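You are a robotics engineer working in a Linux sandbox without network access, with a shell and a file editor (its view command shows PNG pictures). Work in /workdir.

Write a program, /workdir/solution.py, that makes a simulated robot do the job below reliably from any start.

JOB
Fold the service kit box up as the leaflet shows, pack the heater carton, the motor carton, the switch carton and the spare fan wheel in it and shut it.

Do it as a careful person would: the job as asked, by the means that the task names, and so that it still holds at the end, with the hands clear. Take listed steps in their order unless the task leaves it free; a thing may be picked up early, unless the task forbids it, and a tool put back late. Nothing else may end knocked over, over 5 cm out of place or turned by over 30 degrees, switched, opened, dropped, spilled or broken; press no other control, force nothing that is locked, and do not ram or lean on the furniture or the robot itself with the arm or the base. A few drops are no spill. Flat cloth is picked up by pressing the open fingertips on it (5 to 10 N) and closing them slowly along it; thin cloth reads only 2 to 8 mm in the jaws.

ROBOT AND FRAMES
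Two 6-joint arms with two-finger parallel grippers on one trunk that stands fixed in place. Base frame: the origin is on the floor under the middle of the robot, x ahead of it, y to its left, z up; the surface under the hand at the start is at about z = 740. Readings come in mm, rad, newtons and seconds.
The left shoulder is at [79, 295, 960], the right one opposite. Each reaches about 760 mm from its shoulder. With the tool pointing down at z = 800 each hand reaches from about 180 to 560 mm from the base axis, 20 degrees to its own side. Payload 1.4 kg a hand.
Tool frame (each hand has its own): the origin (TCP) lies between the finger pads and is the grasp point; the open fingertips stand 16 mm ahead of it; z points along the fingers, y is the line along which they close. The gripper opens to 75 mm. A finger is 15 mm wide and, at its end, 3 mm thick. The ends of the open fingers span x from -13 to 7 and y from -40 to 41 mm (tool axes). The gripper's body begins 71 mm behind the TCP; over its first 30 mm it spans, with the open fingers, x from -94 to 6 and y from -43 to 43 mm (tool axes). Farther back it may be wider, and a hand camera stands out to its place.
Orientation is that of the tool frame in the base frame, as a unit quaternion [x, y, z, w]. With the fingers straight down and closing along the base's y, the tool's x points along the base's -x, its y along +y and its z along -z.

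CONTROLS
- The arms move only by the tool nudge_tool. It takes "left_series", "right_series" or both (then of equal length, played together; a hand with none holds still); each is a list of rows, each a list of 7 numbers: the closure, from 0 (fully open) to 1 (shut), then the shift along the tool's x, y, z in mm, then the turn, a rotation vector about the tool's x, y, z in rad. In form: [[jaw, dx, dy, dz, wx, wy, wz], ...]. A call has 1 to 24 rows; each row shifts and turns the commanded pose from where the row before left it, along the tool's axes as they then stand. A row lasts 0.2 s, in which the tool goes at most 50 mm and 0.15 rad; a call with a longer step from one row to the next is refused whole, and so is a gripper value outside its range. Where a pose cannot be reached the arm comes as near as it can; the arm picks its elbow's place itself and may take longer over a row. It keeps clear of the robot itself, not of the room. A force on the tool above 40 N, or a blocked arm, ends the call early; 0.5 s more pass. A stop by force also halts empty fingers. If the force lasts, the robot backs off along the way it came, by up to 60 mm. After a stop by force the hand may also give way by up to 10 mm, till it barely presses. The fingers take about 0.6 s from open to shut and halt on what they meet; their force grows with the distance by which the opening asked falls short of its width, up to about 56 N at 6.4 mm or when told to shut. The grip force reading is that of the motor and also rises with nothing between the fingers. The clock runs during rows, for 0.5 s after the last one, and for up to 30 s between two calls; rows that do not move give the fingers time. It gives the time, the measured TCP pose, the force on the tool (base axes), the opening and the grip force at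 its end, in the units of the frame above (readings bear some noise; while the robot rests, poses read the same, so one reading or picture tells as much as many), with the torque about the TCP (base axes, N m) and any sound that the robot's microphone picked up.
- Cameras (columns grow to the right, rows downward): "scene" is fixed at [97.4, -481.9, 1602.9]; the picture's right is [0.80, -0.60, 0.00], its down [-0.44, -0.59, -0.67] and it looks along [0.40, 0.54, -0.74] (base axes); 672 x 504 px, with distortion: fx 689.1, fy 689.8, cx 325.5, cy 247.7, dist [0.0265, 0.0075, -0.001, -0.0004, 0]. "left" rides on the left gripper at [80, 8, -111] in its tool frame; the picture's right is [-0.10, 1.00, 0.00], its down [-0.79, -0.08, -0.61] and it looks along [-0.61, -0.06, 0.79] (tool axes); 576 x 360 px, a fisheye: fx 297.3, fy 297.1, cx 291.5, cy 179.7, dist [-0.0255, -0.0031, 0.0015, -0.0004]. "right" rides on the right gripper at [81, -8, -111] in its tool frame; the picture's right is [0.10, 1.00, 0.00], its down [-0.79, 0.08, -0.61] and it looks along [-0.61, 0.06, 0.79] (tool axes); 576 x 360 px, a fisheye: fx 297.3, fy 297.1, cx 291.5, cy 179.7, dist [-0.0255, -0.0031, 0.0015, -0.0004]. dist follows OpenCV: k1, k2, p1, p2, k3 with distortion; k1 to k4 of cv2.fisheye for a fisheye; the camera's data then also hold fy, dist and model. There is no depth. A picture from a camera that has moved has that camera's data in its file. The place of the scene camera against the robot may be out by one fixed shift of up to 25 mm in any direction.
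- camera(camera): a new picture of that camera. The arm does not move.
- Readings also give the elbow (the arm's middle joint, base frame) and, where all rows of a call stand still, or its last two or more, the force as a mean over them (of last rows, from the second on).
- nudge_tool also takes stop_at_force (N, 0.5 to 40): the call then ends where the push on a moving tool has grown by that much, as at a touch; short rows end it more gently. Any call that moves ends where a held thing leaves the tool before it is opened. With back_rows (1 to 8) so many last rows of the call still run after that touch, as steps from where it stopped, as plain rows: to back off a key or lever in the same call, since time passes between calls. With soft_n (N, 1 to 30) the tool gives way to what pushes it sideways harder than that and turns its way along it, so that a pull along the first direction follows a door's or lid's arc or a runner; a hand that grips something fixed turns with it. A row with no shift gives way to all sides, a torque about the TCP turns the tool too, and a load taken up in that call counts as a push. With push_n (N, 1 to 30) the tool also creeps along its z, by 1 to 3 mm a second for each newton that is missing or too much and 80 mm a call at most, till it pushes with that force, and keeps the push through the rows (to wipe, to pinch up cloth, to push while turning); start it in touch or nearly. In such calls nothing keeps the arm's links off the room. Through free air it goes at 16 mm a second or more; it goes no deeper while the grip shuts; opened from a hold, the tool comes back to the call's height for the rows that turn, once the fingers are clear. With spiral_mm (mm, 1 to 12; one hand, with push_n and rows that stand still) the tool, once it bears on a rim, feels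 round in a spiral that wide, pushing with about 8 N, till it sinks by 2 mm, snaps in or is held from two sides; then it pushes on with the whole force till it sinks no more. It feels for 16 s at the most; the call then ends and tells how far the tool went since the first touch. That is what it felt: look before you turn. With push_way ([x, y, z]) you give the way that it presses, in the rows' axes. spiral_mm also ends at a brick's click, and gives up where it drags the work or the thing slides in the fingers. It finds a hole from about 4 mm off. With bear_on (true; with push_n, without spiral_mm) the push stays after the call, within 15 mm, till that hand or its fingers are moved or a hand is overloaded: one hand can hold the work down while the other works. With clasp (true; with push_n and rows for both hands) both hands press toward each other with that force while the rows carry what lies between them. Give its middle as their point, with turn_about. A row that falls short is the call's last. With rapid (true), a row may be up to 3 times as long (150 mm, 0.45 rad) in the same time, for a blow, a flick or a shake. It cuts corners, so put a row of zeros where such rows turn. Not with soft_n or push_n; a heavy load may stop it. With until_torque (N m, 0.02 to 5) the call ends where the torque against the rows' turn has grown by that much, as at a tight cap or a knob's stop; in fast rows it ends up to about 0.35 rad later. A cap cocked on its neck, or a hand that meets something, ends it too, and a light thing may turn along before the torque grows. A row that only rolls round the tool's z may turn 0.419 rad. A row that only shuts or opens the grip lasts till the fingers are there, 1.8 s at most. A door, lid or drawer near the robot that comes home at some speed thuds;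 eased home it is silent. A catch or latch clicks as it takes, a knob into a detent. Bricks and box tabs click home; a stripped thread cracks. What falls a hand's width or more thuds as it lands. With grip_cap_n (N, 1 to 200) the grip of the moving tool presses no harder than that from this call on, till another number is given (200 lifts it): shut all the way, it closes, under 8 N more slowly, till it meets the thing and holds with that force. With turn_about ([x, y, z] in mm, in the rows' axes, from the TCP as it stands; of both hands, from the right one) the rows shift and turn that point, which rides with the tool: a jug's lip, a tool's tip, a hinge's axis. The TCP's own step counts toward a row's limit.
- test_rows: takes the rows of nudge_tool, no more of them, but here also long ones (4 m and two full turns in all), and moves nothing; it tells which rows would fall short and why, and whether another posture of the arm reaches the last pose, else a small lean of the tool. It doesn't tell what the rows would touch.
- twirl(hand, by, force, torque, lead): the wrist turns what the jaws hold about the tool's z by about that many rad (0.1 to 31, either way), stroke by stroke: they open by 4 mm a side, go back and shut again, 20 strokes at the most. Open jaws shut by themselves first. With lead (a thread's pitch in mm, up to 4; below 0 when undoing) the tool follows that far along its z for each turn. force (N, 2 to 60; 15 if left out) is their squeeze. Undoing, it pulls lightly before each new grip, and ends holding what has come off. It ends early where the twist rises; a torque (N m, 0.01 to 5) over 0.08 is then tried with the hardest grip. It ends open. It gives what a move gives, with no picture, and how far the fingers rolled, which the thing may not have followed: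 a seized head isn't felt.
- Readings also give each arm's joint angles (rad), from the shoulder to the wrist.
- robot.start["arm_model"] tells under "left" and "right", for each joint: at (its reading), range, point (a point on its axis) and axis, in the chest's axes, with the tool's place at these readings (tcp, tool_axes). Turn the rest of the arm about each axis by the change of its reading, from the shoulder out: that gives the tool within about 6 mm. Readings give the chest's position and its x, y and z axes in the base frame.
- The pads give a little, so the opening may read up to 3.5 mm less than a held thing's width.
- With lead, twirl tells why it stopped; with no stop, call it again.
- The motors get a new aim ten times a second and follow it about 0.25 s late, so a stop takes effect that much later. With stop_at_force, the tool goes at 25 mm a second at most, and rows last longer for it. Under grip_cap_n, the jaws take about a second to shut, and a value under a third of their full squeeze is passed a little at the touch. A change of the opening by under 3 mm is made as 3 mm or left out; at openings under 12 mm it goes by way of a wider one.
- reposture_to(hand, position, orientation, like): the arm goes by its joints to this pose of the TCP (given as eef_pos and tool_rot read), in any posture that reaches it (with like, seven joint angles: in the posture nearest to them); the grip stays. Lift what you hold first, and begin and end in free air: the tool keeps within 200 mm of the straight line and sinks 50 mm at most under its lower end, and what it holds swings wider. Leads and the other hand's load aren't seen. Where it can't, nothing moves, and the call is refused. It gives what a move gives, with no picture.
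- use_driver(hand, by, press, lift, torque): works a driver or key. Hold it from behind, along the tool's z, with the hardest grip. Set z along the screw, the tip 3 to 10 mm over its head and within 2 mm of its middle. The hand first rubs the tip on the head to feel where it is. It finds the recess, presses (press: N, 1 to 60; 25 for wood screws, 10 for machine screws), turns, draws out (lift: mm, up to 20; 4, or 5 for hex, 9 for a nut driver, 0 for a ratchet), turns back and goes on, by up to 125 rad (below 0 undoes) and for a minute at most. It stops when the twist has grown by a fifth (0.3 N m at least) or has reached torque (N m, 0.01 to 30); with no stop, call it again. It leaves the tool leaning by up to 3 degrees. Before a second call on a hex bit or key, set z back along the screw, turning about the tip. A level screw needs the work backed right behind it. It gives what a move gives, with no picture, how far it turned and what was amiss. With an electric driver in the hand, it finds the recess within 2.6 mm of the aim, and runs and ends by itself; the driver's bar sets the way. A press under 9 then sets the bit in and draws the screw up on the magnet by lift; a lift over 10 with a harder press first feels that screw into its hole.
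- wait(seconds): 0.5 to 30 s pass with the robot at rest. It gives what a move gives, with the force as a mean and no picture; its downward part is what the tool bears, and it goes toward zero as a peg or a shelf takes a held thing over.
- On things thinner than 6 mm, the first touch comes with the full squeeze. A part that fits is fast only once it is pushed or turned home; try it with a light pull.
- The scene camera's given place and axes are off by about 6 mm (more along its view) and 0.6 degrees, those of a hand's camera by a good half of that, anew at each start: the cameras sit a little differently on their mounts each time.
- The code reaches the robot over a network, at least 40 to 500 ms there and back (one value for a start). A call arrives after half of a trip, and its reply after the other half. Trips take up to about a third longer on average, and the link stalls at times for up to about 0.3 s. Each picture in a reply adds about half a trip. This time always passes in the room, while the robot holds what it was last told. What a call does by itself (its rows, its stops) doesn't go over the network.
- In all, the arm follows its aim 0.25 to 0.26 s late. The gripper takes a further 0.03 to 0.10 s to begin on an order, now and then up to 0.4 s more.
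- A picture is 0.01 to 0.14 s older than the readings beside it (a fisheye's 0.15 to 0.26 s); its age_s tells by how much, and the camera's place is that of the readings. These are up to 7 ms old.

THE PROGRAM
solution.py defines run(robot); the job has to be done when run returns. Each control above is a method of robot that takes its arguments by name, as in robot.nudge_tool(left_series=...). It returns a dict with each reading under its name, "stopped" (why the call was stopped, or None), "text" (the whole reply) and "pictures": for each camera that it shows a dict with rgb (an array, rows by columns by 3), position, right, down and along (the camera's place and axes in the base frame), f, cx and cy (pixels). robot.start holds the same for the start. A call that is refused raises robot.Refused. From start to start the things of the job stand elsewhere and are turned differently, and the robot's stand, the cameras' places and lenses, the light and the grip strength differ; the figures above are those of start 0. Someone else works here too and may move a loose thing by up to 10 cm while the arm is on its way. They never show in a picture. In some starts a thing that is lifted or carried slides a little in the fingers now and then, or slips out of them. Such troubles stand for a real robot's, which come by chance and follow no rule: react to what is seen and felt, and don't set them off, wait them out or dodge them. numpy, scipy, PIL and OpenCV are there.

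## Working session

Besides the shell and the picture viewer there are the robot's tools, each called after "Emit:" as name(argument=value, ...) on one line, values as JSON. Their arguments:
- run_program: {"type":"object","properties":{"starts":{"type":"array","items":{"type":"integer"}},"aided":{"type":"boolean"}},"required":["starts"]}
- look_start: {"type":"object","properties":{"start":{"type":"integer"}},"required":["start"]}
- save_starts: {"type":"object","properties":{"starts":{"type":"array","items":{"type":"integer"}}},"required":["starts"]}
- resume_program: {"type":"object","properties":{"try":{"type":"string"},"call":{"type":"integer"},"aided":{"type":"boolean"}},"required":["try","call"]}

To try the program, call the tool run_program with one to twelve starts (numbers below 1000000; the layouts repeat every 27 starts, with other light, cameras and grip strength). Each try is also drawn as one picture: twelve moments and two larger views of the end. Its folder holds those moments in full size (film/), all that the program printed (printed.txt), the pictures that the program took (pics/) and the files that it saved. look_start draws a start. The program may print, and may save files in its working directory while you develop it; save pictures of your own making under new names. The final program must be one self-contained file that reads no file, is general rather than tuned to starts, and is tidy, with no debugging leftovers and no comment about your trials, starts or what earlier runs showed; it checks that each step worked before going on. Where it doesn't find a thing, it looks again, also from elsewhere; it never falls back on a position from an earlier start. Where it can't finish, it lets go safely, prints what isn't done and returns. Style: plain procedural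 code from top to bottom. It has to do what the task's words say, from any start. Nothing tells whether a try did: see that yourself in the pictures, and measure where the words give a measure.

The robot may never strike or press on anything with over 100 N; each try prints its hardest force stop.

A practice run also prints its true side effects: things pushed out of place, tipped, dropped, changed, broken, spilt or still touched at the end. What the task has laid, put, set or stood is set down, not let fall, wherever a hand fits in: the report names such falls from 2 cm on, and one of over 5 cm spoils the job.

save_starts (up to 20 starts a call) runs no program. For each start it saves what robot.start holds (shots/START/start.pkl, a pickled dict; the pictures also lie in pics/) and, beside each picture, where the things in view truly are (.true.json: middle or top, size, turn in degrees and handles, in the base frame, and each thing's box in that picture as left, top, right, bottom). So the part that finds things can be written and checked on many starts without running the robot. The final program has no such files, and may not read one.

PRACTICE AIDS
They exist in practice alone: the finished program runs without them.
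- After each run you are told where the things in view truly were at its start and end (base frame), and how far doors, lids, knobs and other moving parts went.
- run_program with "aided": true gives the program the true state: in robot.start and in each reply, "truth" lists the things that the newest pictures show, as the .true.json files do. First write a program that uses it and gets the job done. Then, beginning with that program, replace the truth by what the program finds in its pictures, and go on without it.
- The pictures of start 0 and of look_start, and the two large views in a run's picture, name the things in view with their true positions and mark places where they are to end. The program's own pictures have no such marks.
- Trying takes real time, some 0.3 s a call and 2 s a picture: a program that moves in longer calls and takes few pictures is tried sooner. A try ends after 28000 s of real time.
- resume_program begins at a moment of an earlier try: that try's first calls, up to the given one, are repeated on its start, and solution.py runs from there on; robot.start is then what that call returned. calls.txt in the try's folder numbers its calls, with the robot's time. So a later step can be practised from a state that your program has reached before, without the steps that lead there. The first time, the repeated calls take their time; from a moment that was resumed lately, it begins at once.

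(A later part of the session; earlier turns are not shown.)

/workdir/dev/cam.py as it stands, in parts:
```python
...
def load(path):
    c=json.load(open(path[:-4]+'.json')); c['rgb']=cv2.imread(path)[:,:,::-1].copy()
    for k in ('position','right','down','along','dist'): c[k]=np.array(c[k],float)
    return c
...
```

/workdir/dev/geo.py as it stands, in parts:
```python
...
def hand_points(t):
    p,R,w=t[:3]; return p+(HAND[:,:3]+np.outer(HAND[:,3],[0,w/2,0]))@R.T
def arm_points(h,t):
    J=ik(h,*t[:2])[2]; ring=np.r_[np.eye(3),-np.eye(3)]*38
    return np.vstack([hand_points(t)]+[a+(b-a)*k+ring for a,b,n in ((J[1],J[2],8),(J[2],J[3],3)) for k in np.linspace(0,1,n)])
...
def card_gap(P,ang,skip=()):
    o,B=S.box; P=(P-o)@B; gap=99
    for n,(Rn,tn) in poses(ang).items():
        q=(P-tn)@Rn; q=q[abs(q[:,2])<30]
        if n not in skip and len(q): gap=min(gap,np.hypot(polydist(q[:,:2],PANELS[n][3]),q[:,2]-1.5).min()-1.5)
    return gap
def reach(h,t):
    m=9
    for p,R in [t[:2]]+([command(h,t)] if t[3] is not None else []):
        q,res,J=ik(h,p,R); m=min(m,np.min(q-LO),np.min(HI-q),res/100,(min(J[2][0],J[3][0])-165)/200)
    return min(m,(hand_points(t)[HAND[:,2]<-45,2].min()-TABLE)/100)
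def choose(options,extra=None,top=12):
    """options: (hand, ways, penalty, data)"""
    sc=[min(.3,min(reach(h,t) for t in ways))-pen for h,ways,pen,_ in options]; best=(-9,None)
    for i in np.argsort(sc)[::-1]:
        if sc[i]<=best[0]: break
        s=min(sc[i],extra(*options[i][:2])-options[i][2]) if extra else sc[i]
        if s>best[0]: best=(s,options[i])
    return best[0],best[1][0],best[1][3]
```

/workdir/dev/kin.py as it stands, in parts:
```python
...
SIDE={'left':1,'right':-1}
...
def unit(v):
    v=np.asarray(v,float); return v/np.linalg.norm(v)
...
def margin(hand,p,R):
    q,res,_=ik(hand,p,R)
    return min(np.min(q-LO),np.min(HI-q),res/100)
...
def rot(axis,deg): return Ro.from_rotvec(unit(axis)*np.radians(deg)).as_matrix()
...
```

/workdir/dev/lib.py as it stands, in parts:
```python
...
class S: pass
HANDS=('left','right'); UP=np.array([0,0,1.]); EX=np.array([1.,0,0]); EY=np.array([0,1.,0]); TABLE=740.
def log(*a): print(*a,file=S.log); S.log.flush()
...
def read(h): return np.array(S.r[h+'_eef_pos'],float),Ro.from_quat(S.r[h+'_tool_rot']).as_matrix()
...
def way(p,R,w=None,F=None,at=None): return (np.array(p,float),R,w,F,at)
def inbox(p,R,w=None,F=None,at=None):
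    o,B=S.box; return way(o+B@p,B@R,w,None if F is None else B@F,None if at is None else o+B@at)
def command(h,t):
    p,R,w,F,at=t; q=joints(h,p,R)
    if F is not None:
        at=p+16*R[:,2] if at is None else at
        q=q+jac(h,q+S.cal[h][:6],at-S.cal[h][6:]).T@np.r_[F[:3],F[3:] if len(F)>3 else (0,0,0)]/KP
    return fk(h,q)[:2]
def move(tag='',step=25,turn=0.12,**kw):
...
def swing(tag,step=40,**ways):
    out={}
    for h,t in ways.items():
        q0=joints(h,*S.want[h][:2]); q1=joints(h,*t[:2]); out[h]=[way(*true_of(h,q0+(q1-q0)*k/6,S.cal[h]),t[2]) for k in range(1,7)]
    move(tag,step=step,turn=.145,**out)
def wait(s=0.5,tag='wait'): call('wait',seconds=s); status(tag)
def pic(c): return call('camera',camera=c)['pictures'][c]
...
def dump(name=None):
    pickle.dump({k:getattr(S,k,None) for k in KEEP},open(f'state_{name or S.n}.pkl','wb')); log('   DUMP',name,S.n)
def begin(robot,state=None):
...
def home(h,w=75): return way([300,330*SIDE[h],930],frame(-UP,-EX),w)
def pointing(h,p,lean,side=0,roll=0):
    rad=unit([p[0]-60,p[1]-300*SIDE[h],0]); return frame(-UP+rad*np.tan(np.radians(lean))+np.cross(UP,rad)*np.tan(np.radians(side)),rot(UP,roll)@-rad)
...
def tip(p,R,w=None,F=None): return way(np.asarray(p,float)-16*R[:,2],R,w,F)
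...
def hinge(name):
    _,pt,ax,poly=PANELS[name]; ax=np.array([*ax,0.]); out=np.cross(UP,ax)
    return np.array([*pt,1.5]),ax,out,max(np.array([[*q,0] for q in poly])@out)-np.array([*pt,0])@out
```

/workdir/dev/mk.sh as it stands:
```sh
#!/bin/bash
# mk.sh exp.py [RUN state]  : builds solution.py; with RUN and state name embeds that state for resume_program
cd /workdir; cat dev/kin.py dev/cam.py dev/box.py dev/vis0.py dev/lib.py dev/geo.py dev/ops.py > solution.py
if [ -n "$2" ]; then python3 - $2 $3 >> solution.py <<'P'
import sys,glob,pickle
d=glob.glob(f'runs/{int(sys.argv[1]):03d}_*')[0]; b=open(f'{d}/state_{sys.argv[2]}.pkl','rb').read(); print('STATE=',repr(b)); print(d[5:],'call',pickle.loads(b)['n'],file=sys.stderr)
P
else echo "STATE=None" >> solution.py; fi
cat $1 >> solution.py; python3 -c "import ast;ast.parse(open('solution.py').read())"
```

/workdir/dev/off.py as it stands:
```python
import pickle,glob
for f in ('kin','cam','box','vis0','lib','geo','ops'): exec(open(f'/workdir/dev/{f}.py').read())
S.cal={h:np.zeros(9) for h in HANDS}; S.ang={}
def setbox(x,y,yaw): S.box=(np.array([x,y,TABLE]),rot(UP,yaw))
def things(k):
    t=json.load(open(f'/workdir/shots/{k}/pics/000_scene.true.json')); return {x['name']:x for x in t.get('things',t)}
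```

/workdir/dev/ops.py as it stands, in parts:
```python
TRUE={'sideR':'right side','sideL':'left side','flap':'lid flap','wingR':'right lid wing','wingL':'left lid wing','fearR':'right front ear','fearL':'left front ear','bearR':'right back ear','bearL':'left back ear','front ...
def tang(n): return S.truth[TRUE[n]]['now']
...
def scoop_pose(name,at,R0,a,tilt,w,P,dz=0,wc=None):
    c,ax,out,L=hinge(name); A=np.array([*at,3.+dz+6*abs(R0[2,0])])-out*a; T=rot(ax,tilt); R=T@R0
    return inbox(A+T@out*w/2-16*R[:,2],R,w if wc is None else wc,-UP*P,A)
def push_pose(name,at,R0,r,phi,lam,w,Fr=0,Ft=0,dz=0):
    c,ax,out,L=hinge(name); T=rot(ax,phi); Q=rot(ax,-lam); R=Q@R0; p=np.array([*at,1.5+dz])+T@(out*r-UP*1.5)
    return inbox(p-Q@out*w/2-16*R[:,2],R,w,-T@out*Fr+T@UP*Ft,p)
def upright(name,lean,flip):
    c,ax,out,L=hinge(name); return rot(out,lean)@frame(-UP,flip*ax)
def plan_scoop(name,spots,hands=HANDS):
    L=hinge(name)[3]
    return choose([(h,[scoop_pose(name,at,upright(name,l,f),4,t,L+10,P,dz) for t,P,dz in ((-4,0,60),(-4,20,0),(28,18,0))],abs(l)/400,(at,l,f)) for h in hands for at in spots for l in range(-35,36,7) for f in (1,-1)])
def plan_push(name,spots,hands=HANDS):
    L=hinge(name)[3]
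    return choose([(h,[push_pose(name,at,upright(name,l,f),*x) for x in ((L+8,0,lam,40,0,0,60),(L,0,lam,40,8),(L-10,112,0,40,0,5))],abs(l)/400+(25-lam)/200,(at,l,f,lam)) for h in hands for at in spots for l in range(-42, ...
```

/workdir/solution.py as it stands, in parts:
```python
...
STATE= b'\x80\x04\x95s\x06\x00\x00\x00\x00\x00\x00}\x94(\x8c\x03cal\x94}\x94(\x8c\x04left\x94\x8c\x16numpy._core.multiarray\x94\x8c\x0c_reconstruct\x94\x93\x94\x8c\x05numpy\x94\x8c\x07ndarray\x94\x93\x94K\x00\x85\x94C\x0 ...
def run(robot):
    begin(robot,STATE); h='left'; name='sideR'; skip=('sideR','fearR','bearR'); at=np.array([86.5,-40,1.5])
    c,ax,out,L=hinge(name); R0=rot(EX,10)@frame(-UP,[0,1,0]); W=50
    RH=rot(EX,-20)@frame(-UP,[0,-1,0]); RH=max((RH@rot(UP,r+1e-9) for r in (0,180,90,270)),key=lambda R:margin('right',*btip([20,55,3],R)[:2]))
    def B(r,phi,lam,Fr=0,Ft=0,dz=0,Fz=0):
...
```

```bash
cd /workdir; python3 - <<'E'
s=open('dev/geo.py').read()
s=s.replace("""    return min(m,(hand_points""","""    m=min(m,(120-np.linalg.norm(p-t[0]))/100,(.36-Ro.from_matrix(R@t[1].T).magnitude())*3)
    return min(m,(hand_points""")
open('dev/geo.py','w').write(s)
E
cat >> dev/ops.py <<'E'
def truebox():
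    b=S.truth['service kit box']; S.box=(np.array([b['centre'][0]+2,b['centre'][1]+.8,TABLE]),rot(UP,b['yaw']))
    S.ang.update({n:tang(n) for n in TRUE if TRUE[n] in S.truth})
def other(h): return HANDS[h=='left']
def press_pose(h,at,shape,P=0,dz=0):
    o,B=S.box; p=o+B@at; R=pointing(h,p,*shape); return tip(p+UP*(dz+4*np.hypot(*R[:2,2])),R,0,P*unit(-UP+.3*R[:,2]) if P else None)
def plan_hold(h,spots,busy,P=15,skip=('floor',)):
    """spots: (place, penalty)"""
    tree=cKDTree(np.vstack([arm_points(other(h),t) for t in busy]))
    def extra(h,ways):
        t=ways[0]; return min((tree.query(arm_points(h,t))[0].min()-10)/150,(card_gap(hand_points(t),S.ang,skip)+2)/50)
    return choose([(h,[press_pose(h,np.array(at),(l,s,r),P)],pen+(l+abs(s))/600,(np.array(at),(l,s,r))) for at,pen in spots for l in (5,20,35) for s in (-20,0,20) for r in (0,-60,60,-110,110)],extra)
def hold(h,at,shape,P=15):
    swing('over',**{h:press_pose(h,at,shape,dz=75)}); move('near',**{h:press_pose(h,at,shape,dz=12)})
    move('hold',step=5,**{h:[press_pose(h,at,shape),press_pose(h,at,shape,P)]})
def retract(h,dz=70,w=None):
    p,R=S.want[h][:2]; move('up',step=15,**{h:[way(p,R,w),way(p+UP*dz,R)]})
def scoop(h,name,at,lean,flip):
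    L=hinge(name)[3]; R0=upright(name,lean,flip); P=lambda *x,**k:scoop_pose(name,at,R0,*x,**k); S.show=(h,)
    swing('over',**{h:P(8,0,64,0,70)}); pic(h)
    move('near',step=20,**{h:P(8,-4,L+16,0,14)})
    move('down',step=4,**{h:[P(10,-4,L+16,0,0),P(10,-4,L+16,20)]})
    move('close',step=2,grip_cap_n=18,**{h:[P(6,-4,L+6,20,wc=L-7)]*4})
    move('t6',step=4,turn=.04,**{h:P(4,6,L+4,20,wc=L-7)})
    move('t28',step=6,turn=.06,**{h:[P(4,t,L+4,19,wc=L-8) for t in (13,20,28)]})
    move('open',step=8,turn=.08,**{h:[P(4,28,L+4,4,wc=L-3),P(4,28,L+4,0,4,wc=L+8),P(12,15,75,0,12),P(12,0,75,0,60)]}); pic(h); truebox()
def fold_side(name,hands=HANDS):
    s=1 if name[-1]=='R' else -1; spots=[(s*86.5,y) for y in (-40,40)]; L=hinge(name)[3]; truebox()
    sc,h,d=plan_scoop(name,spots,hands); log('scoop',round(sc,2),h,d); swing('home',**{other(h):home(other(h))}); scoop(h,name,*d)
    sc,h,(at,lean,flip,lam)=plan_push(name,spots,(h,)); log('push',round(sc,2),h,at,lean,flip,lam); k=other(h); R0=upright(name,lean,flip)
    B=lambda r,f,lam=lam,*x,**k:push_pose(name,at,R0,r,f,lam,40,*x,**k)
    busy=[B(L+8,0,dz=60),B(L,0),B(L-10,60),B(L-10,116,0)]
    sc,k,hd=plan_hold(k,[((s*x,y,3.),(abs(y-at[1])+40-x)/1000) for x in (35,0,-35) for y in (-50,-20,20,50)],busy); log('hold',round(sc,2),hd)
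    swing('over',**{h:B(L+8,0,dz=60)}); S.show=(k,); hold(k,*hd); S.show=(h,); pic(h)
    move('near',step=12,**{h:B(L+8,0,dz=14)}); move('down',step=4,**{h:B(L+8,0,dz=2+6*abs(R0[2,0]))})
    z=1+6*abs(R0[2,0]); r=L-10*np.tan(np.radians(lam))
    move('under',step=5,**{h:[B(r,0,dz=z),B(r,0,lam,6,dz=z)]})
    for f,Fr,Ft in ((20,6,3),(40,4,4),(60,1,4),(80,0,4),(95,0,4),(105,0,4),(112,0,4)):
        move(f'f{f}',step=8,**{h:B(L-10,f,lam*min(1,(112-f)/50),Fr,Ft)})
    pic(h); move('back',step=8,**{h:B(L-10,70,0)}); wait(1); wait(8)
    retract(h); retract(k); pic(h); pic(k); truebox()
E
cat > dev/e1.py <<'E'
def run(robot):
    begin(robot,STATE); fold_side('sideR'); dump('sideR')
E
dev/mk.sh dev/e1.py 17 flat
```

```text
017_start5 call 31
```

Emit:
resume_program(try="017_start5", call=31, aided=true)

```text
start 5: the program crashed; ended at 88 s after 12 calls; force stops 0; side effects: none; picture: runs/024_start5/film.png
truly, at the start (base frame, mm): service kit box middle [423.0, 6.0, 741.0], turned 172.0 degrees; heater carton middle [442.0, 275.0, 753.0], turned 2.0 degrees; service kit box inside top [422.0, 4.0, 743.0], turned 172.0 degrees; motor carton middle [692.0, 149.0, 753.0], turned -20.0 degrees; switch carton middle [465.0, -357.0, 751.0], turned -180.0 degrees; spare fan wheel middle [513.0, -282.0, 748.0], turned -163.0 degrees; service kit box right side middle [312.0, 20.0, 741.0], turned to 0.0 degrees (shut 90.0, open 0.0); service kit box right front ear middle [325.0, 114.0, 741.0], turned to -0.0 degrees (shut 90.0, open 0.0); service kit box right lid wing middle [299.0, -165.0, 741.0], turned to 0.0 degrees (shut 90.0, open 0.0); service kit box right back ear middle [300.0, -72.0, 741.0], turned to 0.0 degrees (shut 90.0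, open 0.0); service kit box lid middle [399.0, -175.0, 741.0], turned to -0.0 degrees (shut 90.0, open 0.0); service kit box back wall middle [410.0, -87.0, 741.0], turned to -0.0 degrees (shut 90.0, open 0.0); service kit box front wall middle [435.0, 99.0, 741.0], turned to -0.0 degrees (shut 90.0, open 0.0); service kit box wall top middle [439.0, 126.0, 741.0], turned to -0.0 degrees (shut 90.0, open 0.0); service kit box lid flap middle [388.0, -258.0, 741.0], turned to 0.0 degrees (shut 90.0, open 0.0); service kit box inner wall middle [442.0, 153.0, 741.0], turned to -0.0 degrees (shut 90.0, open 0.0)
truly, at the end (base frame, mm): service kit box middle [412.0, 40.0, 742.0], turned 177.0 degrees; heater carton middle [442.0, 275.0, 753.0], turned 2.0 degrees; service kit box inside top [412.0, 39.0, 743.0], turned 177.0 degrees; motor carton middle [692.0, 149.0, 753.0], turned -20.0 degrees; switch carton middle [465.0, -357.0, 751.0], turned -180.0 degrees; spare fan wheel middle [513.0, -282.0, 748.0], turned -163.0 degrees; service kit box right side middle [301.0, 46.0, 743.0], turned to 4.0 degrees (shut 90.0, open 0.0); service kit box right front ear middle [306.0, 141.0, 743.0], turned to 0.0 degrees (shut 90.0, open 0.0); service kit box front wall middle [417.0, 134.0, 742.0], turned to 0.0 degrees (shut 90.0, open 0.0); service kit box back wall middle [407.0, -53.0, 742.0], turned to 0.0 degrees (shut 90.0, open 0.0); service kit box wall top middle [418.0, 162.0, 742.0], turned to -0.0 degrees (shut 90.0, open 0.0); service kit box right back ear middle [297.0, -47.0, 743.0], turned to 0.0 degrees (shut 90.0, open 0.0); service kit box left side middle [523.0, 35.0, 742.0], turned to 0.0 degrees (shut 90.0, open 0.0); service kit box inner wall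 middle [419.0, 189.0, 742.0], turned to -0.0 degrees (shut 90.0, open 0.0); service kit box left front ear middle [527.0, 130.0, 742.0], turned to 0.0 degrees (shut 90.0, open 0.0); service kit box left back ear middle [518.0, -58.0, 742.0], turned to 0.0 degrees (shut 90.0, open 0.0)
truly, parts that move: service kit box right side turns from 90 (shut) to 0 (open) degrees: 0 at the start, 0 to 9.3 on the way, 4 at the end; service kit box right front ear turns from 90 (shut) to 0 (open) degrees: -0 at the start, -0 to -0 on the way, 0 at the end; service kit box right lid wing turns from 90 (shut) to 0 (open) degrees: 0 at the start, 0 to 0 on the way, 0 at the end; service kit box right back ear turns from 90 (shut) to 0 (open) degrees: 0 at the start, 0 to 0 on the way, 0 at the end; service kit box lid turns from 90 (shut) to 0 (open) degrees: -0 at the start, -0 to -0 on the way, -0 at the end; service kit box back wall turns from 90 (shut) to 0 (open) degrees: -0 at the start, -0 to -0 on the way, 0 at the end; service kit box front wall turns from 90 (shut) to 0 (open) degrees: -0 at the start, -0 to -0 on the way, 0 at the end; service kit box wall top turns from 90 (shut) to 0 (open) degrees: -0 at the start, -0 to -0 on the way, -0 at the end
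Traceback (most recent call last):
  File "solution.py", line 408, in run
    begin(robot,STATE); fold_side('sideR'); dump('sideR')
                        ~~~~~~~~~^^^^^^^^^
  File "solution.py", line 398, in fold_side
    swing('over',**{h:B(L+8,0,dz=60)}); S.show=(k,); hold(k,*hd); S.show=(h,); pic(h)
                                                     ~~~~^^^^^^^
  File "solution.py", line 378, in hold
    swing('over',**{h:press_pose(h,at,shape,dz=75)}); move('near',**{h:press_pose(h,at,shape,dz=12)})
    ~~~~~^^^^^^^^^^^^^^^^^^^^^^^^^^^^^^^^^^^^^^^^^^^
  File "solution.py", line 232, in swing
    move(tag,step=step,turn=.145,**out)
    ~~~~^^^^^^^^^^^^^^^^^^^^^^^^^^^^^^^
  File "solution.py", line 226, in move
    status(tag); dump(); raise RuntimeError('stopped')
                         ^^^^^^^^^^^^^^^^^^^^^^^^^^^^^
RuntimeError: stopped
```

```bash
cd /workdir; cat runs/024*/log.txt
```

```text
scoop 0.3 left ((86.5, -40), 0, 1)
#32 home l:[25,-65,80] e[1,-1,-4] F[-1,-1,-1] o0 g46 r:[93,374,173] e[0,-2,-1] F[0,-1,0] o75 g0 | 411 39 742 y177 t0 
#33 over l:[110,-42,74] e[0,-2,1] F[0,1,1] o64 g0 |  
#35 near l:[110,-40,17] e[-1,0,2] F[3,-3,1] o64 g0 |  
#36 down l:[113,-40,0] e[4,0,-1] F[-6,2,19] o64 g0 |  
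#37 close l:[116,-40,0] e[7,0,-1] F[2,-1,19] o52 g11 | 409 40 742 y178 t0 
#38 t6 l:[114,-40,4] e[5,0,-1] F[3,0,19] o51 g16 |  rs=9
#39 t28 l:[108,-39,13] e[2,1,-2] F[2,0,18] o41 g0 |  rs=4
#40 open l:[112,-40,61] e[0,0,-2] F[-3,3,-3] o75 g0 | 412 40 742 y177 t0 
push 0.23 left (86.5, -40) 0 1 12
hold -0.07 (array([ 35., -50.,   3.]), (5, 0, 110))
#42 over l:[123,-40,63] e[0,0,-1] F[-4,4,-1] o45 g0 |  
#43 over r:[8,-11,96] e[-26,39,18] F[0,7,1] o0 g46 |  
      >> right hand out of reach, approached as far as the arm can: row 23 (row 23: the arm would meet the other arm; short by 11.0 mm and 0.052 rad)
   DUMP None 43
```

```bash
cd /workdir; cat > dev/e2.py <<'E'
def run(robot):
    begin(robot); rng=np.random.default_rng(0); out=[]
    cur={h:read(h) for h in HANDS}; n=0
    while n<150:
        mid=np.array([rng.uniform(330,480),rng.uniform(-60,100),rng.uniform(790,830)]); d=rot(UP,rng.uniform(-70,70))@EY
        P={};ok=True
        for h in HANDS:
            R=pointing(h,mid,rng.uniform(0,40),rng.uniform(-30,30),rng.uniform(-115,115)); P[h]=R
        seq={'right':[(mid-d*30,P['right'])]*21,'left':[(mid+d*(230-12*k),P['left']) for k in range(21)]}
        if min(margin(h,*t) for h in HANDS for t in seq[h][::5])<.08: continue
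        rows={}
        for h in HANDS:
            p,R=cur[h]; rows[h]=[]
            for p1,R1 in [(seq[h][0][0]+[0,100*SIDE[h],60],seq[h][0][1])]+seq[h]:
                rows[h].append([1.,*map(float,R.T@(p1-p)),*map(float,Ro.from_matrix(R.T@R1).as_rotvec())]); p,R=p1,R1
        try: r=robot.test_rows(left_series=rows['left'],right_series=rows['right'])
        except robot.Refused as e: log('ref',e); n+=1; continue
        out.append((seq,r['text'])); n+=1
        if n<4: log(r.keys(),r['text'][:900])
    pickle.dump(out,open('probe.pkl','wb'))
E
dev/mk.sh dev/e2.py
```

```text
(no output)
```

Emit:
run_program(starts=[5], aided=true)

```text
start 5: the program ran to its end; ended at 14 s after 150 calls; force stops 0; side effects: none; picture: runs/025_start5/film.png
truly, at the start (base frame, mm): service kit box middle [423.0, 6.0, 741.0], turned 172.0 degrees; heater carton middle [442.0, 275.0, 753.0], turned 2.0 degrees; service kit box inside top [422.0, 4.0, 743.0], turned 172.0 degrees; motor carton middle [692.0, 149.0, 753.0], turned -20.0 degrees; switch carton middle [465.0, -357.0, 751.0], turned -180.0 degrees; spare fan wheel middle [513.0, -282.0, 748.0], turned -163.0 degrees; service kit box right side middle [312.0, 20.0, 741.0], turned to 0.0 degrees (shut 90.0, open 0.0); service kit box right front ear middle [325.0, 114.0, 741.0], turned to -0.0 degrees (shut 90.0, open 0.0); service kit box right lid wing middle [299.0, -165.0, 741.0], turned to 0.0 degrees (shut 90.0, open 0.0); service kit box right back ear middle [300.0, -72.0, 741.0], turned to 0.0 degrees (shut 90.0, open 0.0); service kit box lid middle [399.0, -175.0, 741.0], turned to -0.0 degrees (shut 90.0, open 0.0); service kit box back wall middle [410.0, -87.0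, 741.0], turned to -0.0 degrees (shut 90.0, open 0.0); service kit box front wall middle [435.0, 99.0, 741.0], turned to -0.0 degrees (shut 90.0, open 0.0); service kit box wall top middle [439.0, 126.0, 741.0], turned to -0.0 degrees (shut 90.0, open 0.0); service kit box lid flap middle [388.0, -258.0, 741.0], turned to 0.0 degrees (shut 90.0, open 0.0); service kit box inner wall middle [442.0, 153.0, 741.0], turned to -0.0 degrees (shut 90.0, open 0.0)
truly, at the end (base frame, mm): service kit box middle [423.0, 6.0, 741.0], turned 172.0 degrees; heater carton middle [442.0, 275.0, 753.0], turned 2.0 degrees; service kit box inside top [422.0, 4.0, 743.0], turned 172.0 degrees; motor carton middle [692.0, 149.0, 753.0], turned -20.0 degrees; switch carton middle [465.0, -357.0, 751.0], turned -180.0 degrees; spare fan wheel middle [513.0, -282.0, 748.0], turned -163.0 degrees; service kit box right side middle [312.0, 20.0, 741.0], turned to 0.0 degrees (shut 90.0, open 0.0); service kit box right front ear middle [325.0, 114.0, 741.0], turned to -0.0 degrees (shut 90.0, open 0.0); service kit box right lid wing middle [299.0, -165.0, 741.0], turned to 0.0 degrees (shut 90.0, open 0.0); service kit box right back ear middle [300.0, -72.0, 741.0], turned to 0.0 degrees (shut 90.0, open 0.0); service kit box lid middle [399.0, -175.0, 741.0], turned to -0.0 degrees (shut 90.0, open 0.0); service kit box back wall middle [410.0, -87.0, 741.0], turned to -0.0 degrees (shut 90.0, open 0.0); service kit box front wall middle [435.0, 99.0, 741.0], turned to -0.0 degrees (shut 90.0, open 0.0); service kit box wall top middle [439.0, 126.0, 741.0], turned to -0.0 degrees (shut 90.0, open 0.0); service kit box lid flap middle [388.0, -258.0, 741.0], turned to 0.0 degrees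 (shut 90.0, open 0.0); service kit box inner wall middle [442.0, 153.0, 741.0], turned to -0.0 degrees (shut 90.0, open 0.0)
truly, parts that move: service kit box right side turns from 90 (shut) to 0 (open) degrees: 0 at the start, 0 to 0 on the way, 0 at the end; service kit box right front ear turns from 90 (shut) to 0 (open) degrees: -0 at the start, -0 to -0 on the way, -0 at the end; service kit box right lid wing turns from 90 (shut) to 0 (open) degrees: 0 at the start, 0 to 0 on the way, 0 at the end; service kit box right back ear turns from 90 (shut) to 0 (open) degrees: 0 at the start, 0 to 0 on the way, 0 at the end; service kit box lid turns from 90 (shut) to 0 (open) degrees: -0 at the start, -0 to -0 on the way, -0 at the end; service kit box back wall turns from 90 (shut) to 0 (open) degrees: -0 at the start, -0 to -0 on the way, -0 at the end; service kit box front wall turns from 90 (shut) to 0 (open) degrees: -0 at the start, -0 to -0 on the way, -0 at the end; service kit box wall top turns from 90 (shut) to 0 (open) degrees: -0 at the start, -0 to -0 on the way, -0 at the end
```

```bash
cd /workdir; cat runs/025*/log.txt | cut -c1-700 | head -20
```

```text
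left [0.4 0.6 5.5] 0.96
right [ 3.3 -1.6 -0.1] 0.96
dict_keys(['stopped', 'text', 'left hand would fall short', 'truth', 'pictures']) left hand would fall short: row 15, 16, 17, 18, 19, 20, 21, 22 (row 15: the arm would meet the other arm; short by 9.0 mm and 0.0 rad; another posture of the arm reaches the last pose)
dict_keys(['stopped', 'text', 'every row is in reach', 'truth', 'pictures']) every row is in reach
dict_keys(['stopped', 'text', 'every row is in reach', 'truth', 'pictures']) every row is in reach
```

```bash
cd /workdir; cat > /tmp/t.py <<'E'
exec(open('/workdir/dev/off.py').read())
import re
out=pickle.load(open(glob.glob('/workdir/runs/025_*/probe.pkl')[0],'rb')); D=[];ok=[]
def dist(seq,k):
    A=arm_points('left',way(*seq['left'][k],0)); B=arm_points('right',way(*seq['right'][k],0)); d,i=cKDTree(A).query(B); j=d.argmin()
    nm=lambda i:'arm' if i>=len(HAND) else ('fing' if HAND[i,3] else 'cam' if HAND[i,0]>60 else 'body' if HAND[i,2]>-110 else 'wrist')
    return d.min(),nm(i[j]),nm(j)
for seq,t in out:
    m=re.search(r'left hand would fall short: row (\d+).*?\(row (\d+): (.*?); short by ([\d.]+)',t)
    if not m: ok.append(min(dist(seq,k) for k in range(21))); continue
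    if 'other arm' not in m[3]: print(m[3]); continue
    k=int(m[1])-2
    if k<1: print('early',k,dist(seq,0)); continue
    f=1-min(float(m[4]),12)/12; a,b=dist(seq,k-1),dist(seq,k); D.append((a[0]*(1-f)+b[0]*f,*sorted(a[1:])))
D.sort(); import collections; G=collections.defaultdict(list)
for d,a,b in D: G[a,b].append(int(d))
for k,v in G.items(): print(k,v)
print([(int(d),a,b) for d,a,b in sorted(ok)[:12]])
E
python3 /tmp/t.py
```

```text
the arm would meet the robot's body
the arm would meet the robot's body
the arm would meet the robot's body
joint 6 at its end (1 is at the shoulder)
joint 6 at its end (1 is at the shoulder)
joint 6 at its end (1 is at the shoulder)
joint 6 at its end (1 is at the shoulder)
the arm would meet the robot's body
the arm would meet the robot's body
the arm would meet the robot's body
joint 6 at its end (1 is at the shoulder)
the arm would meet the robot's body
joint 6 at its end (1 is at the shoulder)
the arm would meet the robot's body
the arm would meet the robot's body
the arm would meet the robot's body
the arm would meet the robot's body
the arm would meet the robot's body
joint 6 at its end (1 is at the shoulder)
the arm would meet the robot's body
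the arm would meet the robot's body
the arm would meet the robot's body
the arm would meet the robot's body
joint 6 at its end (1 is at the shoulder)
joint 6 at its end (1 is at the shoulder)
the arm would meet the robot's body
joint 6 at its end (1 is at the shoulder)
the arm would meet the robot's body
('body', 'body') [0, 1, 2, 3, 3, 3, 3, 3, 3, 4, 4, 4, 4, 4, 4, 5, 5, 5, 5, 6, 6, 6, 6, 7, 7, 7, 7, 7, 8, 9, 9, 9, 10, 11, 13, 14, 14, 14, 15, 26, 27, 34, 37, 44, 46]
('cam', 'wrist') [1, 1, 2, 2, 2, 2, 3, 3, 4, 5, 6]
('fing', 'fing') [1, 2, 4]
('cam', 'fing') [1]
('body', 'fing') [2, 3, 3, 4, 5, 5, 5, 5, 7, 10]
('body', 'cam') [2, 3, 3, 4, 4, 4, 5, 6, 6, 7, 8, 9, 10, 17, 29, 44]
('body', 'wrist') [3, 5, 6, 11, 11, 17]
('cam', 'cam') [4, 4]
('arm', 'cam') [4, 5]
[(0, 'body', 'body'), (0, 'body', 'body'), (1, 'body', 'fing'), (1, 'fing', 'fing'), (1, 'fing', 'fing'), (1, 'fing', 'fing'), (1, 'fing', 'fing'), (1, 'cam', 'cam'), (1, 'cam', 'cam'), (1, 'fing', 'fing'), (1, 'body', 'body'), (2, 'cam', 'cam')]
```

```bash
cd /workdir; cat >> /tmp/t.py <<'E'
print()
for seq,t in out:
    m=re.search(r'left hand would fall short: row (\d+).*?\(row (\d+): (.*?); short by ([\d.]+)',t)
    if not m or 'other arm' not in m[3]: continue
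    k=int(m[1])-2; A=arm_points('left',way(*seq['left'][k-1],0)); B=arm_points('right',way(*seq['right'][k],0)); d,i=cKDTree(A).query(B); j=d.argmin()
    if d.min()>18: print(k,m[4],int(d.min()),HAND[i[j],:3].round(),HAND[j,:3].round(), t[t.find('right hand'):][:90] if 'right hand' in t else '')
E
python3 /tmp/t.py | tail -22
```

```text
('body', 'body') [0, 1, 2, 3, 3, 3, 3, 3, 3, 4, 4, 4, 4, 4, 4, 5, 5, 5, 5, 6, 6, 6, 6, 7, 7, 7, 7, 7, 8, 9, 9, 9, 10, 11, 13, 14, 14, 14, 15, 26, 27, 34, 37, 44, 46]
('cam', 'wrist') [1, 1, 2, 2, 2, 2, 3, 3, 4, 5, 6]
('fing', 'fing') [1, 2, 4]
('cam', 'fing') [1]
('body', 'fing') [2, 3, 3, 4, 5, 5, 5, 5, 7, 10]
('body', 'cam') [2, 3, 3, 4, 4, 4, 5, 6, 6, 7, 8, 9, 10, 17, 29, 44]
('body', 'wrist') [3, 5, 6, 11, 11, 17]
('cam', 'cam') [4, 4]
('arm', 'cam') [4, 5]
[(0, 'body', 'body'), (0, 'body', 'body'), (1, 'body', 'fing'), (1, 'fing', 'fing'), (1, 'fing', 'fing'), (1, 'fing', 'fing'), (1, 'fing', 'fing'), (1, 'cam', 'cam'), (1, 'cam', 'cam'), (1, 'fing', 'fing'), (1, 'body', 'body'), (2, 'cam', 'cam')]

13 9.0 19 [  68.  -26. -141.] [-54. -52. -71.] 
5 9.0 46 [-54. -52. -71.] [ -94.   10. -101.] 
10 5.0 18 [  6. -52. -71.] [-94.  52. -71.] 
12 11.0 27 [ -34.  -52. -101.] [-34. -52. -71.] 
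6 5.0 24 [ -73.   21. -120.] [-94. -52. -71.] 
5 14.0 46 [ -94.   52. -101.] [ -94.   52. -101.] 
2 14.0 27 [ -94.   31. -101.] [-94. -52. -71.] 
9 7.0 31 [ 108.   26. -101.] [ -94.  -52. -101.] 
3 10.0 46 [  88.  -26. -141.] [-94. -52. -71.] 
5 6.0 39 [ -14.  -52. -101.] [-94. -52. -71.] 
3 6.0 43 [-94.  31. -71.] [ -94.  -52. -101.] 
```

```bash
cd /workdir; python3 - <<'E'
s=open('dev/geo.py').read()
i=s.index('def choose')
s=s[:i]+'''def ranked(options,least=0.):
    """options: (hand, ways, penalty, data); best first, as (score, hand, ways, data)"""
    out=[(min(.3,min(reach(h,t) for t in ways)),pen,h,ways,d) for h,ways,pen,d in options]
    return sorted([(m-pen,h,ways,d) for m,pen,h,ways,d in out if m>least],key=lambda o:-o[0])
def swept(h,ways):
    return np.vstack([arm_points(h,t) for t in ways]+[arm_points(h,(*command(h,t),t[2])) for t in ways if t[3] is not None])
def pair(work,holds):
    """the best working option with the best holding option that keeps clear of it"""
    best=(-9,None,None); pts={}
    for w in work[:40]:
        if w[0]<=best[0]: break
        tree=cKDTree(swept(w[1],w[2]))
        for i,k in enumerate(holds):
            if min(w[0],k[0])+.2*(w[0]+k[0])-.12<=best[0]: break
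            if k[1]==w[1]: continue
            if i not in pts: pts[i]=swept(k[1],k[2])
            gap=tree.query(pts[i],distance_upper_bound=70)[0].min(); s=min(w[0],k[0],(gap-28)/100)+.2*(w[0]+k[0])-.12
            if s>best[0]: best=(s,w,k,gap)
    log('   pair',round(best[0],2),round(best[1][0],2),best[1][1],best[1][3],round(best[2][0],2),best[2][3],np.round(best[3]))
    return best[1:3]
'''
open('dev/geo.py','w').write(s)
s=open('dev/ops.py').read()
i=s.index('def plan_scoop'); j=s.index('def truebox')
s=s[:i]+s[j:]
i=s.index('def plan_hold'); j=s.index('def hold(')
s=s[:i]+'''def holds(h,spots,P=15,skip=('floor',)):
    """spots: (place, penalty)"""
    opts=ranked([(h,[press_pose(h,np.array(at),(l,s,r),P),press_pose(h,np.array(at),(l,s,r),dz=70)],pen+(l+abs(s))/900,(np.array(at),(l,s,r),P)) for at,pen in spots for l in (10,25,40) for s in (-25,0,25) for r in (0,-55,55,-105,105)])
    return [o for o in opts if card_gap(hand_points(o[2][0]),S.ang,skip)>8]
'''+s[j:]
i=s.index('def scoop(h')
s=s[:i]+'''def scoops(name,spots,hands=HANDS):
    L=hinge(name)[3]
    return ranked([(h,[scoop_pose(name,at,upright(name,l,f),4,t,L+10,P,dz) for t,P,dz in ((-4,0,60),(-4,20,0),(28,18,0))],abs(l)/400,(at,l,f)) for h in hands for at in spots for l in range(-35,36,7) for f in (1,-1)])
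def pushes(name,spots,hands=HANDS):
    L=hinge(name)[3]; opts=[]
    for h,at,l,f,lam in itertools.product(hands,spots,range(-42,43,14),(1,-1),(0,12,25)):
        ways=[push_pose(name,at,upright(name,l,f),*x) for x in ((L+8,0,lam,30,0,0,60),(L,0,lam,30,6),(L-10,112,0,30,0,4))]
        opts.append((h,ways,abs(l)/900+(25-lam)/300,(at,l,f,lam)))
    return ranked(opts)
def scoop(h,name,at,lean,flip):
    L=hinge(name)[3]; R0=upright(name,lean,flip); P=lambda *x,**k:scoop_pose(name,at,R0,*x,**k); S.show=(h,)
    swing('over',**{h:P(8,0,64,0,70)}); pic(h)
    move('near',step=20,**{h:P(8,-4,L+18,0,14)})
    move('down',step=4,**{h:[P(12,-4,L+18,0,0),P(12,-4,L+18,20)]})
    move('close',step=2,grip_cap_n=15,**{h:[P(8,-4,L+8,20,wc=L-7)]*4})
    move('t8',step=3,turn=.03,**{h:P(8,8,L+8,20,wc=L-7)})
    move('again',step=5,turn=.06,**{h:[P(8,8,L+8,10,wc=L+8),P(14,5,L+22,2),P(14,-3,L+22,2),P(14,-3,L+22,20)]})
    move('close',step=2,grip_cap_n=12,**{h:[P(12,-3,L+12,20,wc=L-7)]*4})
    move('t28',step=5,turn=.05,**{h:[P(10,t,L+10,19,wc=L-8) for t in (5,13,20,28)]})
    move('open',step=8,turn=.08,**{h:[P(10,28,L+8,4,wc=L+3),P(10,28,L+8,0,4,wc=L+15),P(12,15,75,0,12),P(12,0,75,0,60)]}); pic(h); truebox()
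def plan_side(name,hands):
    s=1 if name[-1]=='R' else -1; work=pushes(name,[(s*86.5,y) for y in (-45,45)],hands)
    return pair(work,[o for h in hands for o in holds(other(h),[((s*x,y,3.),(35-x)/1500) for x in (35,-10,-50) for y in (-45,0,45)])])
def fold_side(name,hands=HANDS):
    s=1 if name[-1]=='R' else -1; L=hinge(name)[3]; truebox()
    sc,h,_,d=scoops(name,[(s*86.5,y) for y in (-40,40)],hands)[0]; log('scoop',round(sc,2),h,d); swing('home',**{other(h):home(other(h))}); scoop(h,name,*d)
    (_,h,_,(at,lean,flip,lam)),(_,k,_,hd)=plan_side(name,(h,)); R0=upright(name,lean,flip)
    B=lambda r,f,lam=lam,*x,**k:push_pose(name,at,R0,r,f,lam,30,*x,**k)
    swing('over',**{h:B(L+8,0,dz=60)}); S.show=(k,); hold(k,*hd); S.show=(h,); pic(h)
    move('near',step=12,**{h:B(L+8,0,dz=14)}); z=2+6*abs(R0[2,0]); move('down',step=4,**{h:B(L+8,0,dz=z+1)})
    r=L-10*np.tan(np.radians(lam))
    move('under',step=5,**{h:[B(r,0,dz=z),B(r,0,lam,6,dz=z)]})
    for f,Fr,Ft in ((20,6,3),(40,4,4),(60,1,4),(80,0,4),(95,0,4),(105,0,4),(112,0,4)):
        move(f'f{f}',step=8,**{h:B(L-10,f,lam*min(1,(112-f)/50),Fr,Ft)})
    pic(h); move('back',step=8,**{h:B(L-10,70,0)}); wait(1); wait(8)
    retract(h); retract(k); pic(h); pic(k); truebox()
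'''
open('dev/ops.py','w').write('import itertools\n'+s)
E
cat > dev/p6.py <<'E'
exec(open('/workdir/dev/off.py').read()); S.log=sys.stdout
for k in (1,4,8,17,19,22,24,25):
    b=things(k)['service kit box']; setbox(*b['centre'][:2],b['yaw']); n='sideR' if S.box[1][0,0]<0 else 'sideL'; print(k,end=''); plan_side(n,HANDS)
for x,y,yaw in ((411,39,177),(390,55,200)):
    setbox(x,y,yaw); plan_side('sideR',HANDS); plan_side('sideL',HANDS)
E
sed -i 's/import pickle,glob/import pickle,glob,sys/' dev/off.py; time python3 dev/p6.py
```

```text
1   pair 0.23 0.27 left ((86.5, -45), 28, 1, 25) 0.24 (array([35., 45.,  3.]), (25, 25, -55), 15) 54.0
4   pair 0.03 0.23 left ((86.5, -45), 28, 1, 12) 0.09 (array([35., 45.,  3.]), (40, 25, 0), 15) 47.0
8   pair 0.08 0.19 left ((-86.5, 45), 28, 1, 0) 0.17 (array([-35., -45.,   3.]), (25, 25, 0), 15) 41.0
17   pair 0.15 0.19 left ((-86.5, 45), 28, 1, 0) 0.24 (array([-35., -45.,   3.]), (25, 25, -55), 15) 52.0
19   pair 0.1 0.14 left ((86.5, -45), 28, 1, 0) 0.24 (array([35., 45.,  3.]), (25, 25, -55), 15) 47.0
22   pair 0.19 0.27 left ((-86.5, 45), 28, 1, 25) 0.21 (array([ 10., -45.,   3.]), (25, 25, -55), 15) 51.0
24   pair 0.05 0.27 left ((86.5, -45), 28, 1, 25) 0.1 (array([35., 45.,  3.]), (40, 25, 0), 15) 42.0
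25   pair 0.16 0.28 left ((86.5, -45), -14, -1, 25) 0.19 (array([-50.,  45.,   3.]), (25, 25, -55), 15) 58.0
   pair 0.2 0.22 left ((86.5, -45), 28, 1, 12) 0.24 (array([35., 45.,  3.]), (25, 25, -55), 15) 52.0
   pair 0.15 0.18 left ((-86.5, -45), -28, 1, 0) 0.24 (array([-35.,  45.,   3.]), (25, 25, -55), 15) 52.0
   pair 0.1 0.14 left ((86.5, -45), 28, 1, 0) 0.24 (array([35., 45.,  3.]), (25, 25, 0), 15) 44.0
   pair 0.2 0.23 left ((-86.5, -45), -28, -1, 12) 0.24 (array([-35.,  45.,   3.]), (25, 25, -55), 15) 56.0
real	0m34.196s
user	0m34.225s
sys	0m0.055s
```

```bash
cd /workdir; python3 - <<'E'
s=open('dev/ops.py').read()
s=s.replace("=plan_side(name,(h,)); R0","=plan_side(name,hands); go_home(k); R0").replace("swing('home',**{other(h):home(other(h))})","go_home(other(h))")
s=s.replace("def other(h)","""def go_home(h):
    if np.linalg.norm(S.want[h][0]-home(h)[0])>15: swing('home',**{h:home(h)})
def other(h)""")
open('dev/ops.py','w').write(s)
E
dev/mk.sh dev/e1.py 17 flat
```

```text
017_start5 call 31
```

Emit:
resume_program(try="017_start5", call=31, aided=true)

```text
start 5: the program ran to its end; ended at 130 s after 34 calls; force stops 0; side effects: none; picture: runs/026_start5/film.png
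truly, at the start (base frame, mm): service kit box middle [423.0, 6.0, 741.0], turned 172.0 degrees; heater carton middle [442.0, 275.0, 753.0], turned 2.0 degrees; service kit box inside top [422.0, 4.0, 743.0], turned 172.0 degrees; motor carton middle [692.0, 149.0, 753.0], turned -20.0 degrees; switch carton middle [465.0, -357.0, 751.0], turned -180.0 degrees; spare fan wheel middle [513.0, -282.0, 748.0], turned -163.0 degrees; service kit box right side middle [312.0, 20.0, 741.0], turned to 0.0 degrees (shut 90.0, open 0.0); service kit box right front ear middle [325.0, 114.0, 741.0], turned to -0.0 degrees (shut 90.0, open 0.0); service kit box right lid wing middle [299.0, -165.0, 741.0], turned to 0.0 degrees (shut 90.0, open 0.0); service kit box right back ear middle [300.0, -72.0, 741.0], turned to 0.0 degrees (shut 90.0, open 0.0); service kit box lid middle [399.0, -175.0, 741.0], turned to -0.0 degrees (shut 90.0, open 0.0); service kit box back wall middle [410.0, -87.0, 741.0], turned to -0.0 degrees (shut 90.0, open 0.0); service kit box front wall middle [435.0, 99.0, 741.0], turned to -0.0 degrees (shut 90.0, open 0.0); service kit box wall top middle [439.0, 126.0, 741.0], turned to -0.0 degrees (shut 90.0, open 0.0); service kit box lid flap middle [388.0, -258.0, 741.0], turned to 0.0 degrees (shut 90.0, open 0.0); service kit box inner wall middle [442.0, 153.0, 741.0], turned to -0.0 degrees (shut 90.0, open 0.0)
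truly, at the end (base frame, mm): service kit box middle [426.0, 37.0, 742.0], turned 171.0 degrees; heater carton middle [442.0, 275.0, 753.0], turned 2.0 degrees; service kit box inside top [425.0, 35.0, 743.0], turned 171.0 degrees; motor carton middle [692.0, 149.0, 753.0], turned -20.0 degrees; switch carton middle [465.0, -357.0, 751.0], turned -180.0 degrees; spare fan wheel middle [513.0, -282.0, 748.0], turned -163.0 degrees; service kit box back wall middle [411.0, -56.0, 742.0], turned to 0.0 degrees (shut 90.0, open 0.0); service kit box right back ear middle [302.0, -38.0, 745.0], turned to 0.0 degrees (shut 90.0, open 0.0); service kit box right side middle [316.0, 54.0, 745.0], turned to 9.1 degrees (shut 90.0, open 0.0); service kit box right front ear middle [331.0, 148.0, 745.0], turned to 0.0 degrees (shut 90.0, open 0.0); service kit box lid middle [397.0, -143.0, 742.0], turned to -0.0 degrees (shut 90.0, open 0.0); service kit box right lid wing middle [298.0, -130.0, 742.0], turned to 0.0 degrees (shut 90.0, open 0.0); service kit box front wall middle [440.0, 130.0, 742.0], turned to 0.0 degrees (shut 90.0, open 0.0); service kit box wall top middle [445.0, 157.0, 742.0], turned to -0.0 degrees (shut 90.0, open 0.0); service kit box left back ear middle [521.0, -72.0, 742.0], turned to 0.2 degrees (shut 90.0, open 0.0); service kit box left side middle [535.0, 20.0, 742.0], turned to 0.0 degrees (shut 90.0, open 0.0)
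truly, parts that move: service kit box right side turns from 90 (shut) to 0 (open) degrees: 0 at the start, 0 to 28.7 on the way, 9.1 at the end; service kit box right front ear turns from 90 (shut) to 0 (open) degrees: -0 at the start, -0 to -0 on the way, 0 at the end; service kit box right lid wing turns from 90 (shut) to 0 (open) degrees: 0 at the start, 0 to 0 on the way, 0 at the end; service kit box right back ear turns from 90 (shut) to 0 (open) degrees: 0 at the start, 0 to 0 on the way, 0 at the end; service kit box lid turns from 90 (shut) to 0 (open) degrees: -0 at the start, -0 to -0 on the way, -0 at the end; service kit box back wall turns from 90 (shut) to 0 (open) degrees: -0 at the start, -0 to -0 on the way, 0 at the end; service kit box front wall turns from 90 (shut) to 0 (open) degrees: -0 at the start, -0 to -0 on the way, 0 at the end; service kit box wall top turns from 90 (shut) to 0 (open) degrees: -0 at the start, -0 to -0 on the way, -0 at the end
```

```bash
cd /workdir; cat runs/026*/log.txt
```

```text
scoop 0.3 left ((86.5, -40), 0, 1)
#32 over l:[110,-41,73] e[0,-1,0] F[1,-2,0] o64 g0 | 411 39 742 y177 t0 
#34 near l:[110,-40,17] e[-1,0,2] F[0,-1,1] o67 g0 |  
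#35 down l:[112,-38,0] e[4,2,0] F[-2,0,20] o67 g0 |  
#36 close l:[114,-38,0] e[7,1,-1] F[0,0,20] o56 g14 | 408 40 742 y178 t0 
#37 t8 l:[112,-39,6] e[5,1,-1] F[3,0,19] o56 g10 | 408 40 741 y178 t0 rs=12
#38 again l:[116,-40,0] e[8,0,-1] F[1,2,19] o71 g0 | 411 40 741 y177 t0 
#39 close l:[111,-40,0] e[6,0,-1] F[1,0,19] o56 g16 | 410 40 741 y178 t0 
#40 t28 l:[102,-38,13] e[0,2,-4] F[3,-2,17] o43 g0 | 411 40 742 y177 t0 rs=8
#41 open l:[112,-41,61] e[0,-1,-2] F[-6,3,-2] o74 g0 | 413 41 742 y177 t0 
   pair 0.2 0.23 left ((86.5, -45), 28, 1, 12) 0.24 (array([35., 45.,  3.]), (25, 25, -55), 15) 51.0
#43 over l:[128,-44,62] e[0,1,-1] F[-3,2,0] o47 g0 |  
#44 over r:[33,47,82] e[-2,2,2] F[-5,-3,-1] o0 g46 |  
#45 near r:[34,45,20] e[-1,0,3] F[1,1,3] o0 g46 |  
#46 hold r:[37,49,1] e[2,3,-4] F[0,2,14] o0 g46 | 413 41 741 y177 t0 
#48 near l:[128,-45,18] e[0,0,1] F[1,2,3] o32 g0 |  
#49 down l:[128,-45,10] e[0,0,1] F[1,0,1] o32 g0 |  
#50 under l:[113,-49,8] e[-4,-4,1] F[4,-1,-1] o29 g2 | 417 40 741 y175 t0 rs=10
#51 f20 l:[103,-53,14] e[-5,-8,-2] F[7,-2,-2] o29 g2 | 423 37 741 y172 t0 rs=16
#52 f40 l:[98,-53,24] e[-4,-7,-4] F[3,0,-5] o29 g2 | 425 37 742 y172 t0 rs=29
#53 f60 l:[63,-39,50] e[-27,6,13] F[3,-1,1] o29 g0 | 426 37 741 y171 t0 rs=9
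#54 f80 l:[45,-39,57] e[-33,6,15] F[2,0,0] o29 g0 |  
#55 f95 l:[37,-41,54] e[-31,4,12] F[2,-1,-1] o29 g0 |  
#56 f105 l:[32,-42,48] e[-29,3,9] F[4,-1,1] o29 g0 |  
#57 f112 l:[29,-43,45] e[-28,2,7] F[2,-1,0] o29 g0 |  
#59 back l:[84,-46,36] e[-2,-1,-2] F[-2,1,0] o29 g0 |  
#60 wait l:[84,-46,35] e[-2,-1,-2] F[0,1,-1] o29 g0 |  
#61 wait l:[84,-46,36] e[-2,-1,-2] F[0,1,0] o29 g0 |  
#62 up l:[86,-47,104] e[0,-2,-3] F[1,0,-1] o29 g0 |  
#63 up l:[86,-47,104] e[-1,-2,-3] F[0,0,-1] o29 g0 | 426 37 742 y171 t0 
   DUMP sideR 65
```

```bash
cd /workdir; python3 - <<'E'
s=open('dev/ops.py').read()
i=s.index('def push_pose'); j=s.index('def upright')
s=s[:i]+'''def push_pose(name,at,R0,phi,lam,s,Fr=0,Ft=0,off=(0,0),w=30):
    """the outer finger's tip `s` past the panel's edge"""
    c,ax,out,L=hinge(name); T=rot(ax,phi); Q=rot(ax,-lam); R=Q@R0
    p=np.array([*at,1.5])+T@(out*L-UP*1.5)-s*rot(ax,max(phi,90-lam))@out+out*off[0]+UP*off[1]
    return inbox(p-Q@out*w/2-16*R[:,2],R,w,-T@out*Fr+T@UP*Ft,p)
'''+s[j:]
s=s.replace("for x in ((L+8,0,lam,30,0,0,60),(L,0,lam,30,6),(L-10,112,0,30,0,4))","for x in ((10,lam,6,0,0,(10,60)),(10,lam,6,7),(112,0,12,0,4))")
s=s.replace("P(10,t,L+10,19,wc=L-8)","P(10,t,L+10,19,wc=L-20)")
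s=s.replace("def press_pose(h,at,shape,P=0,dz=0):","def press_pose(h,at,shape,P=0,dz=0,F=0):").replace("P*unit(-UP+.3*R[:,2]) if P","P*unit(-UP+.2*R[:,2])+F if P").replace("P=15","P=20")
i=s.index("    B=lambda r,f,lam=lam")
s=s[:i]+'''    B=lambda f,s,*x,**k:push_pose(name,at,R0,f,lam*np.clip((112-f)/50,0,1),s,*x,**k)
    f0=S.ang[name]; s0=(L*np.sin(np.radians(f0))-1-6*abs(R0[2,0]))/np.cos(np.radians(lam))
    swing('over',**{h:B(f0,s0,off=(10,60))}); S.show=(k,); hold(k,*hd); S.show=HANDS; pic(h)
    move('near',step=12,**{h:B(f0,s0,off=(10,14))}); move('down',step=4,**{h:B(f0,s0,off=(10,0))})
    both=lambda ts:{h:ts,k:[press_pose(k,*hd,F=-t[3]*[1,1,0]) for t in ts]}
    move('under',step=5,**both([B(f0,s0),B(f0,s0,7)]))
    for f,s,Fr,Ft in ((25,s0,7,3),(40,s0+3,5,4),(60,15,1,4),(80,18,0,4),(95,15,0,4),(105,12,0,4),(112,12,0,4)):
        move(f'f{f}',step=8,**both([B(f,s,Fr,Ft)]))
    pic(h); move('back',step=8,**both([B(70,12)])); wait(1); wait(8)
    retract(h); retract(k); pic(h); pic(k); truebox()
'''
open('dev/ops.py','w').write(s)
E
dev/mk.sh dev/e1.py 17 flat
```

```text
017_start5 call 31
```

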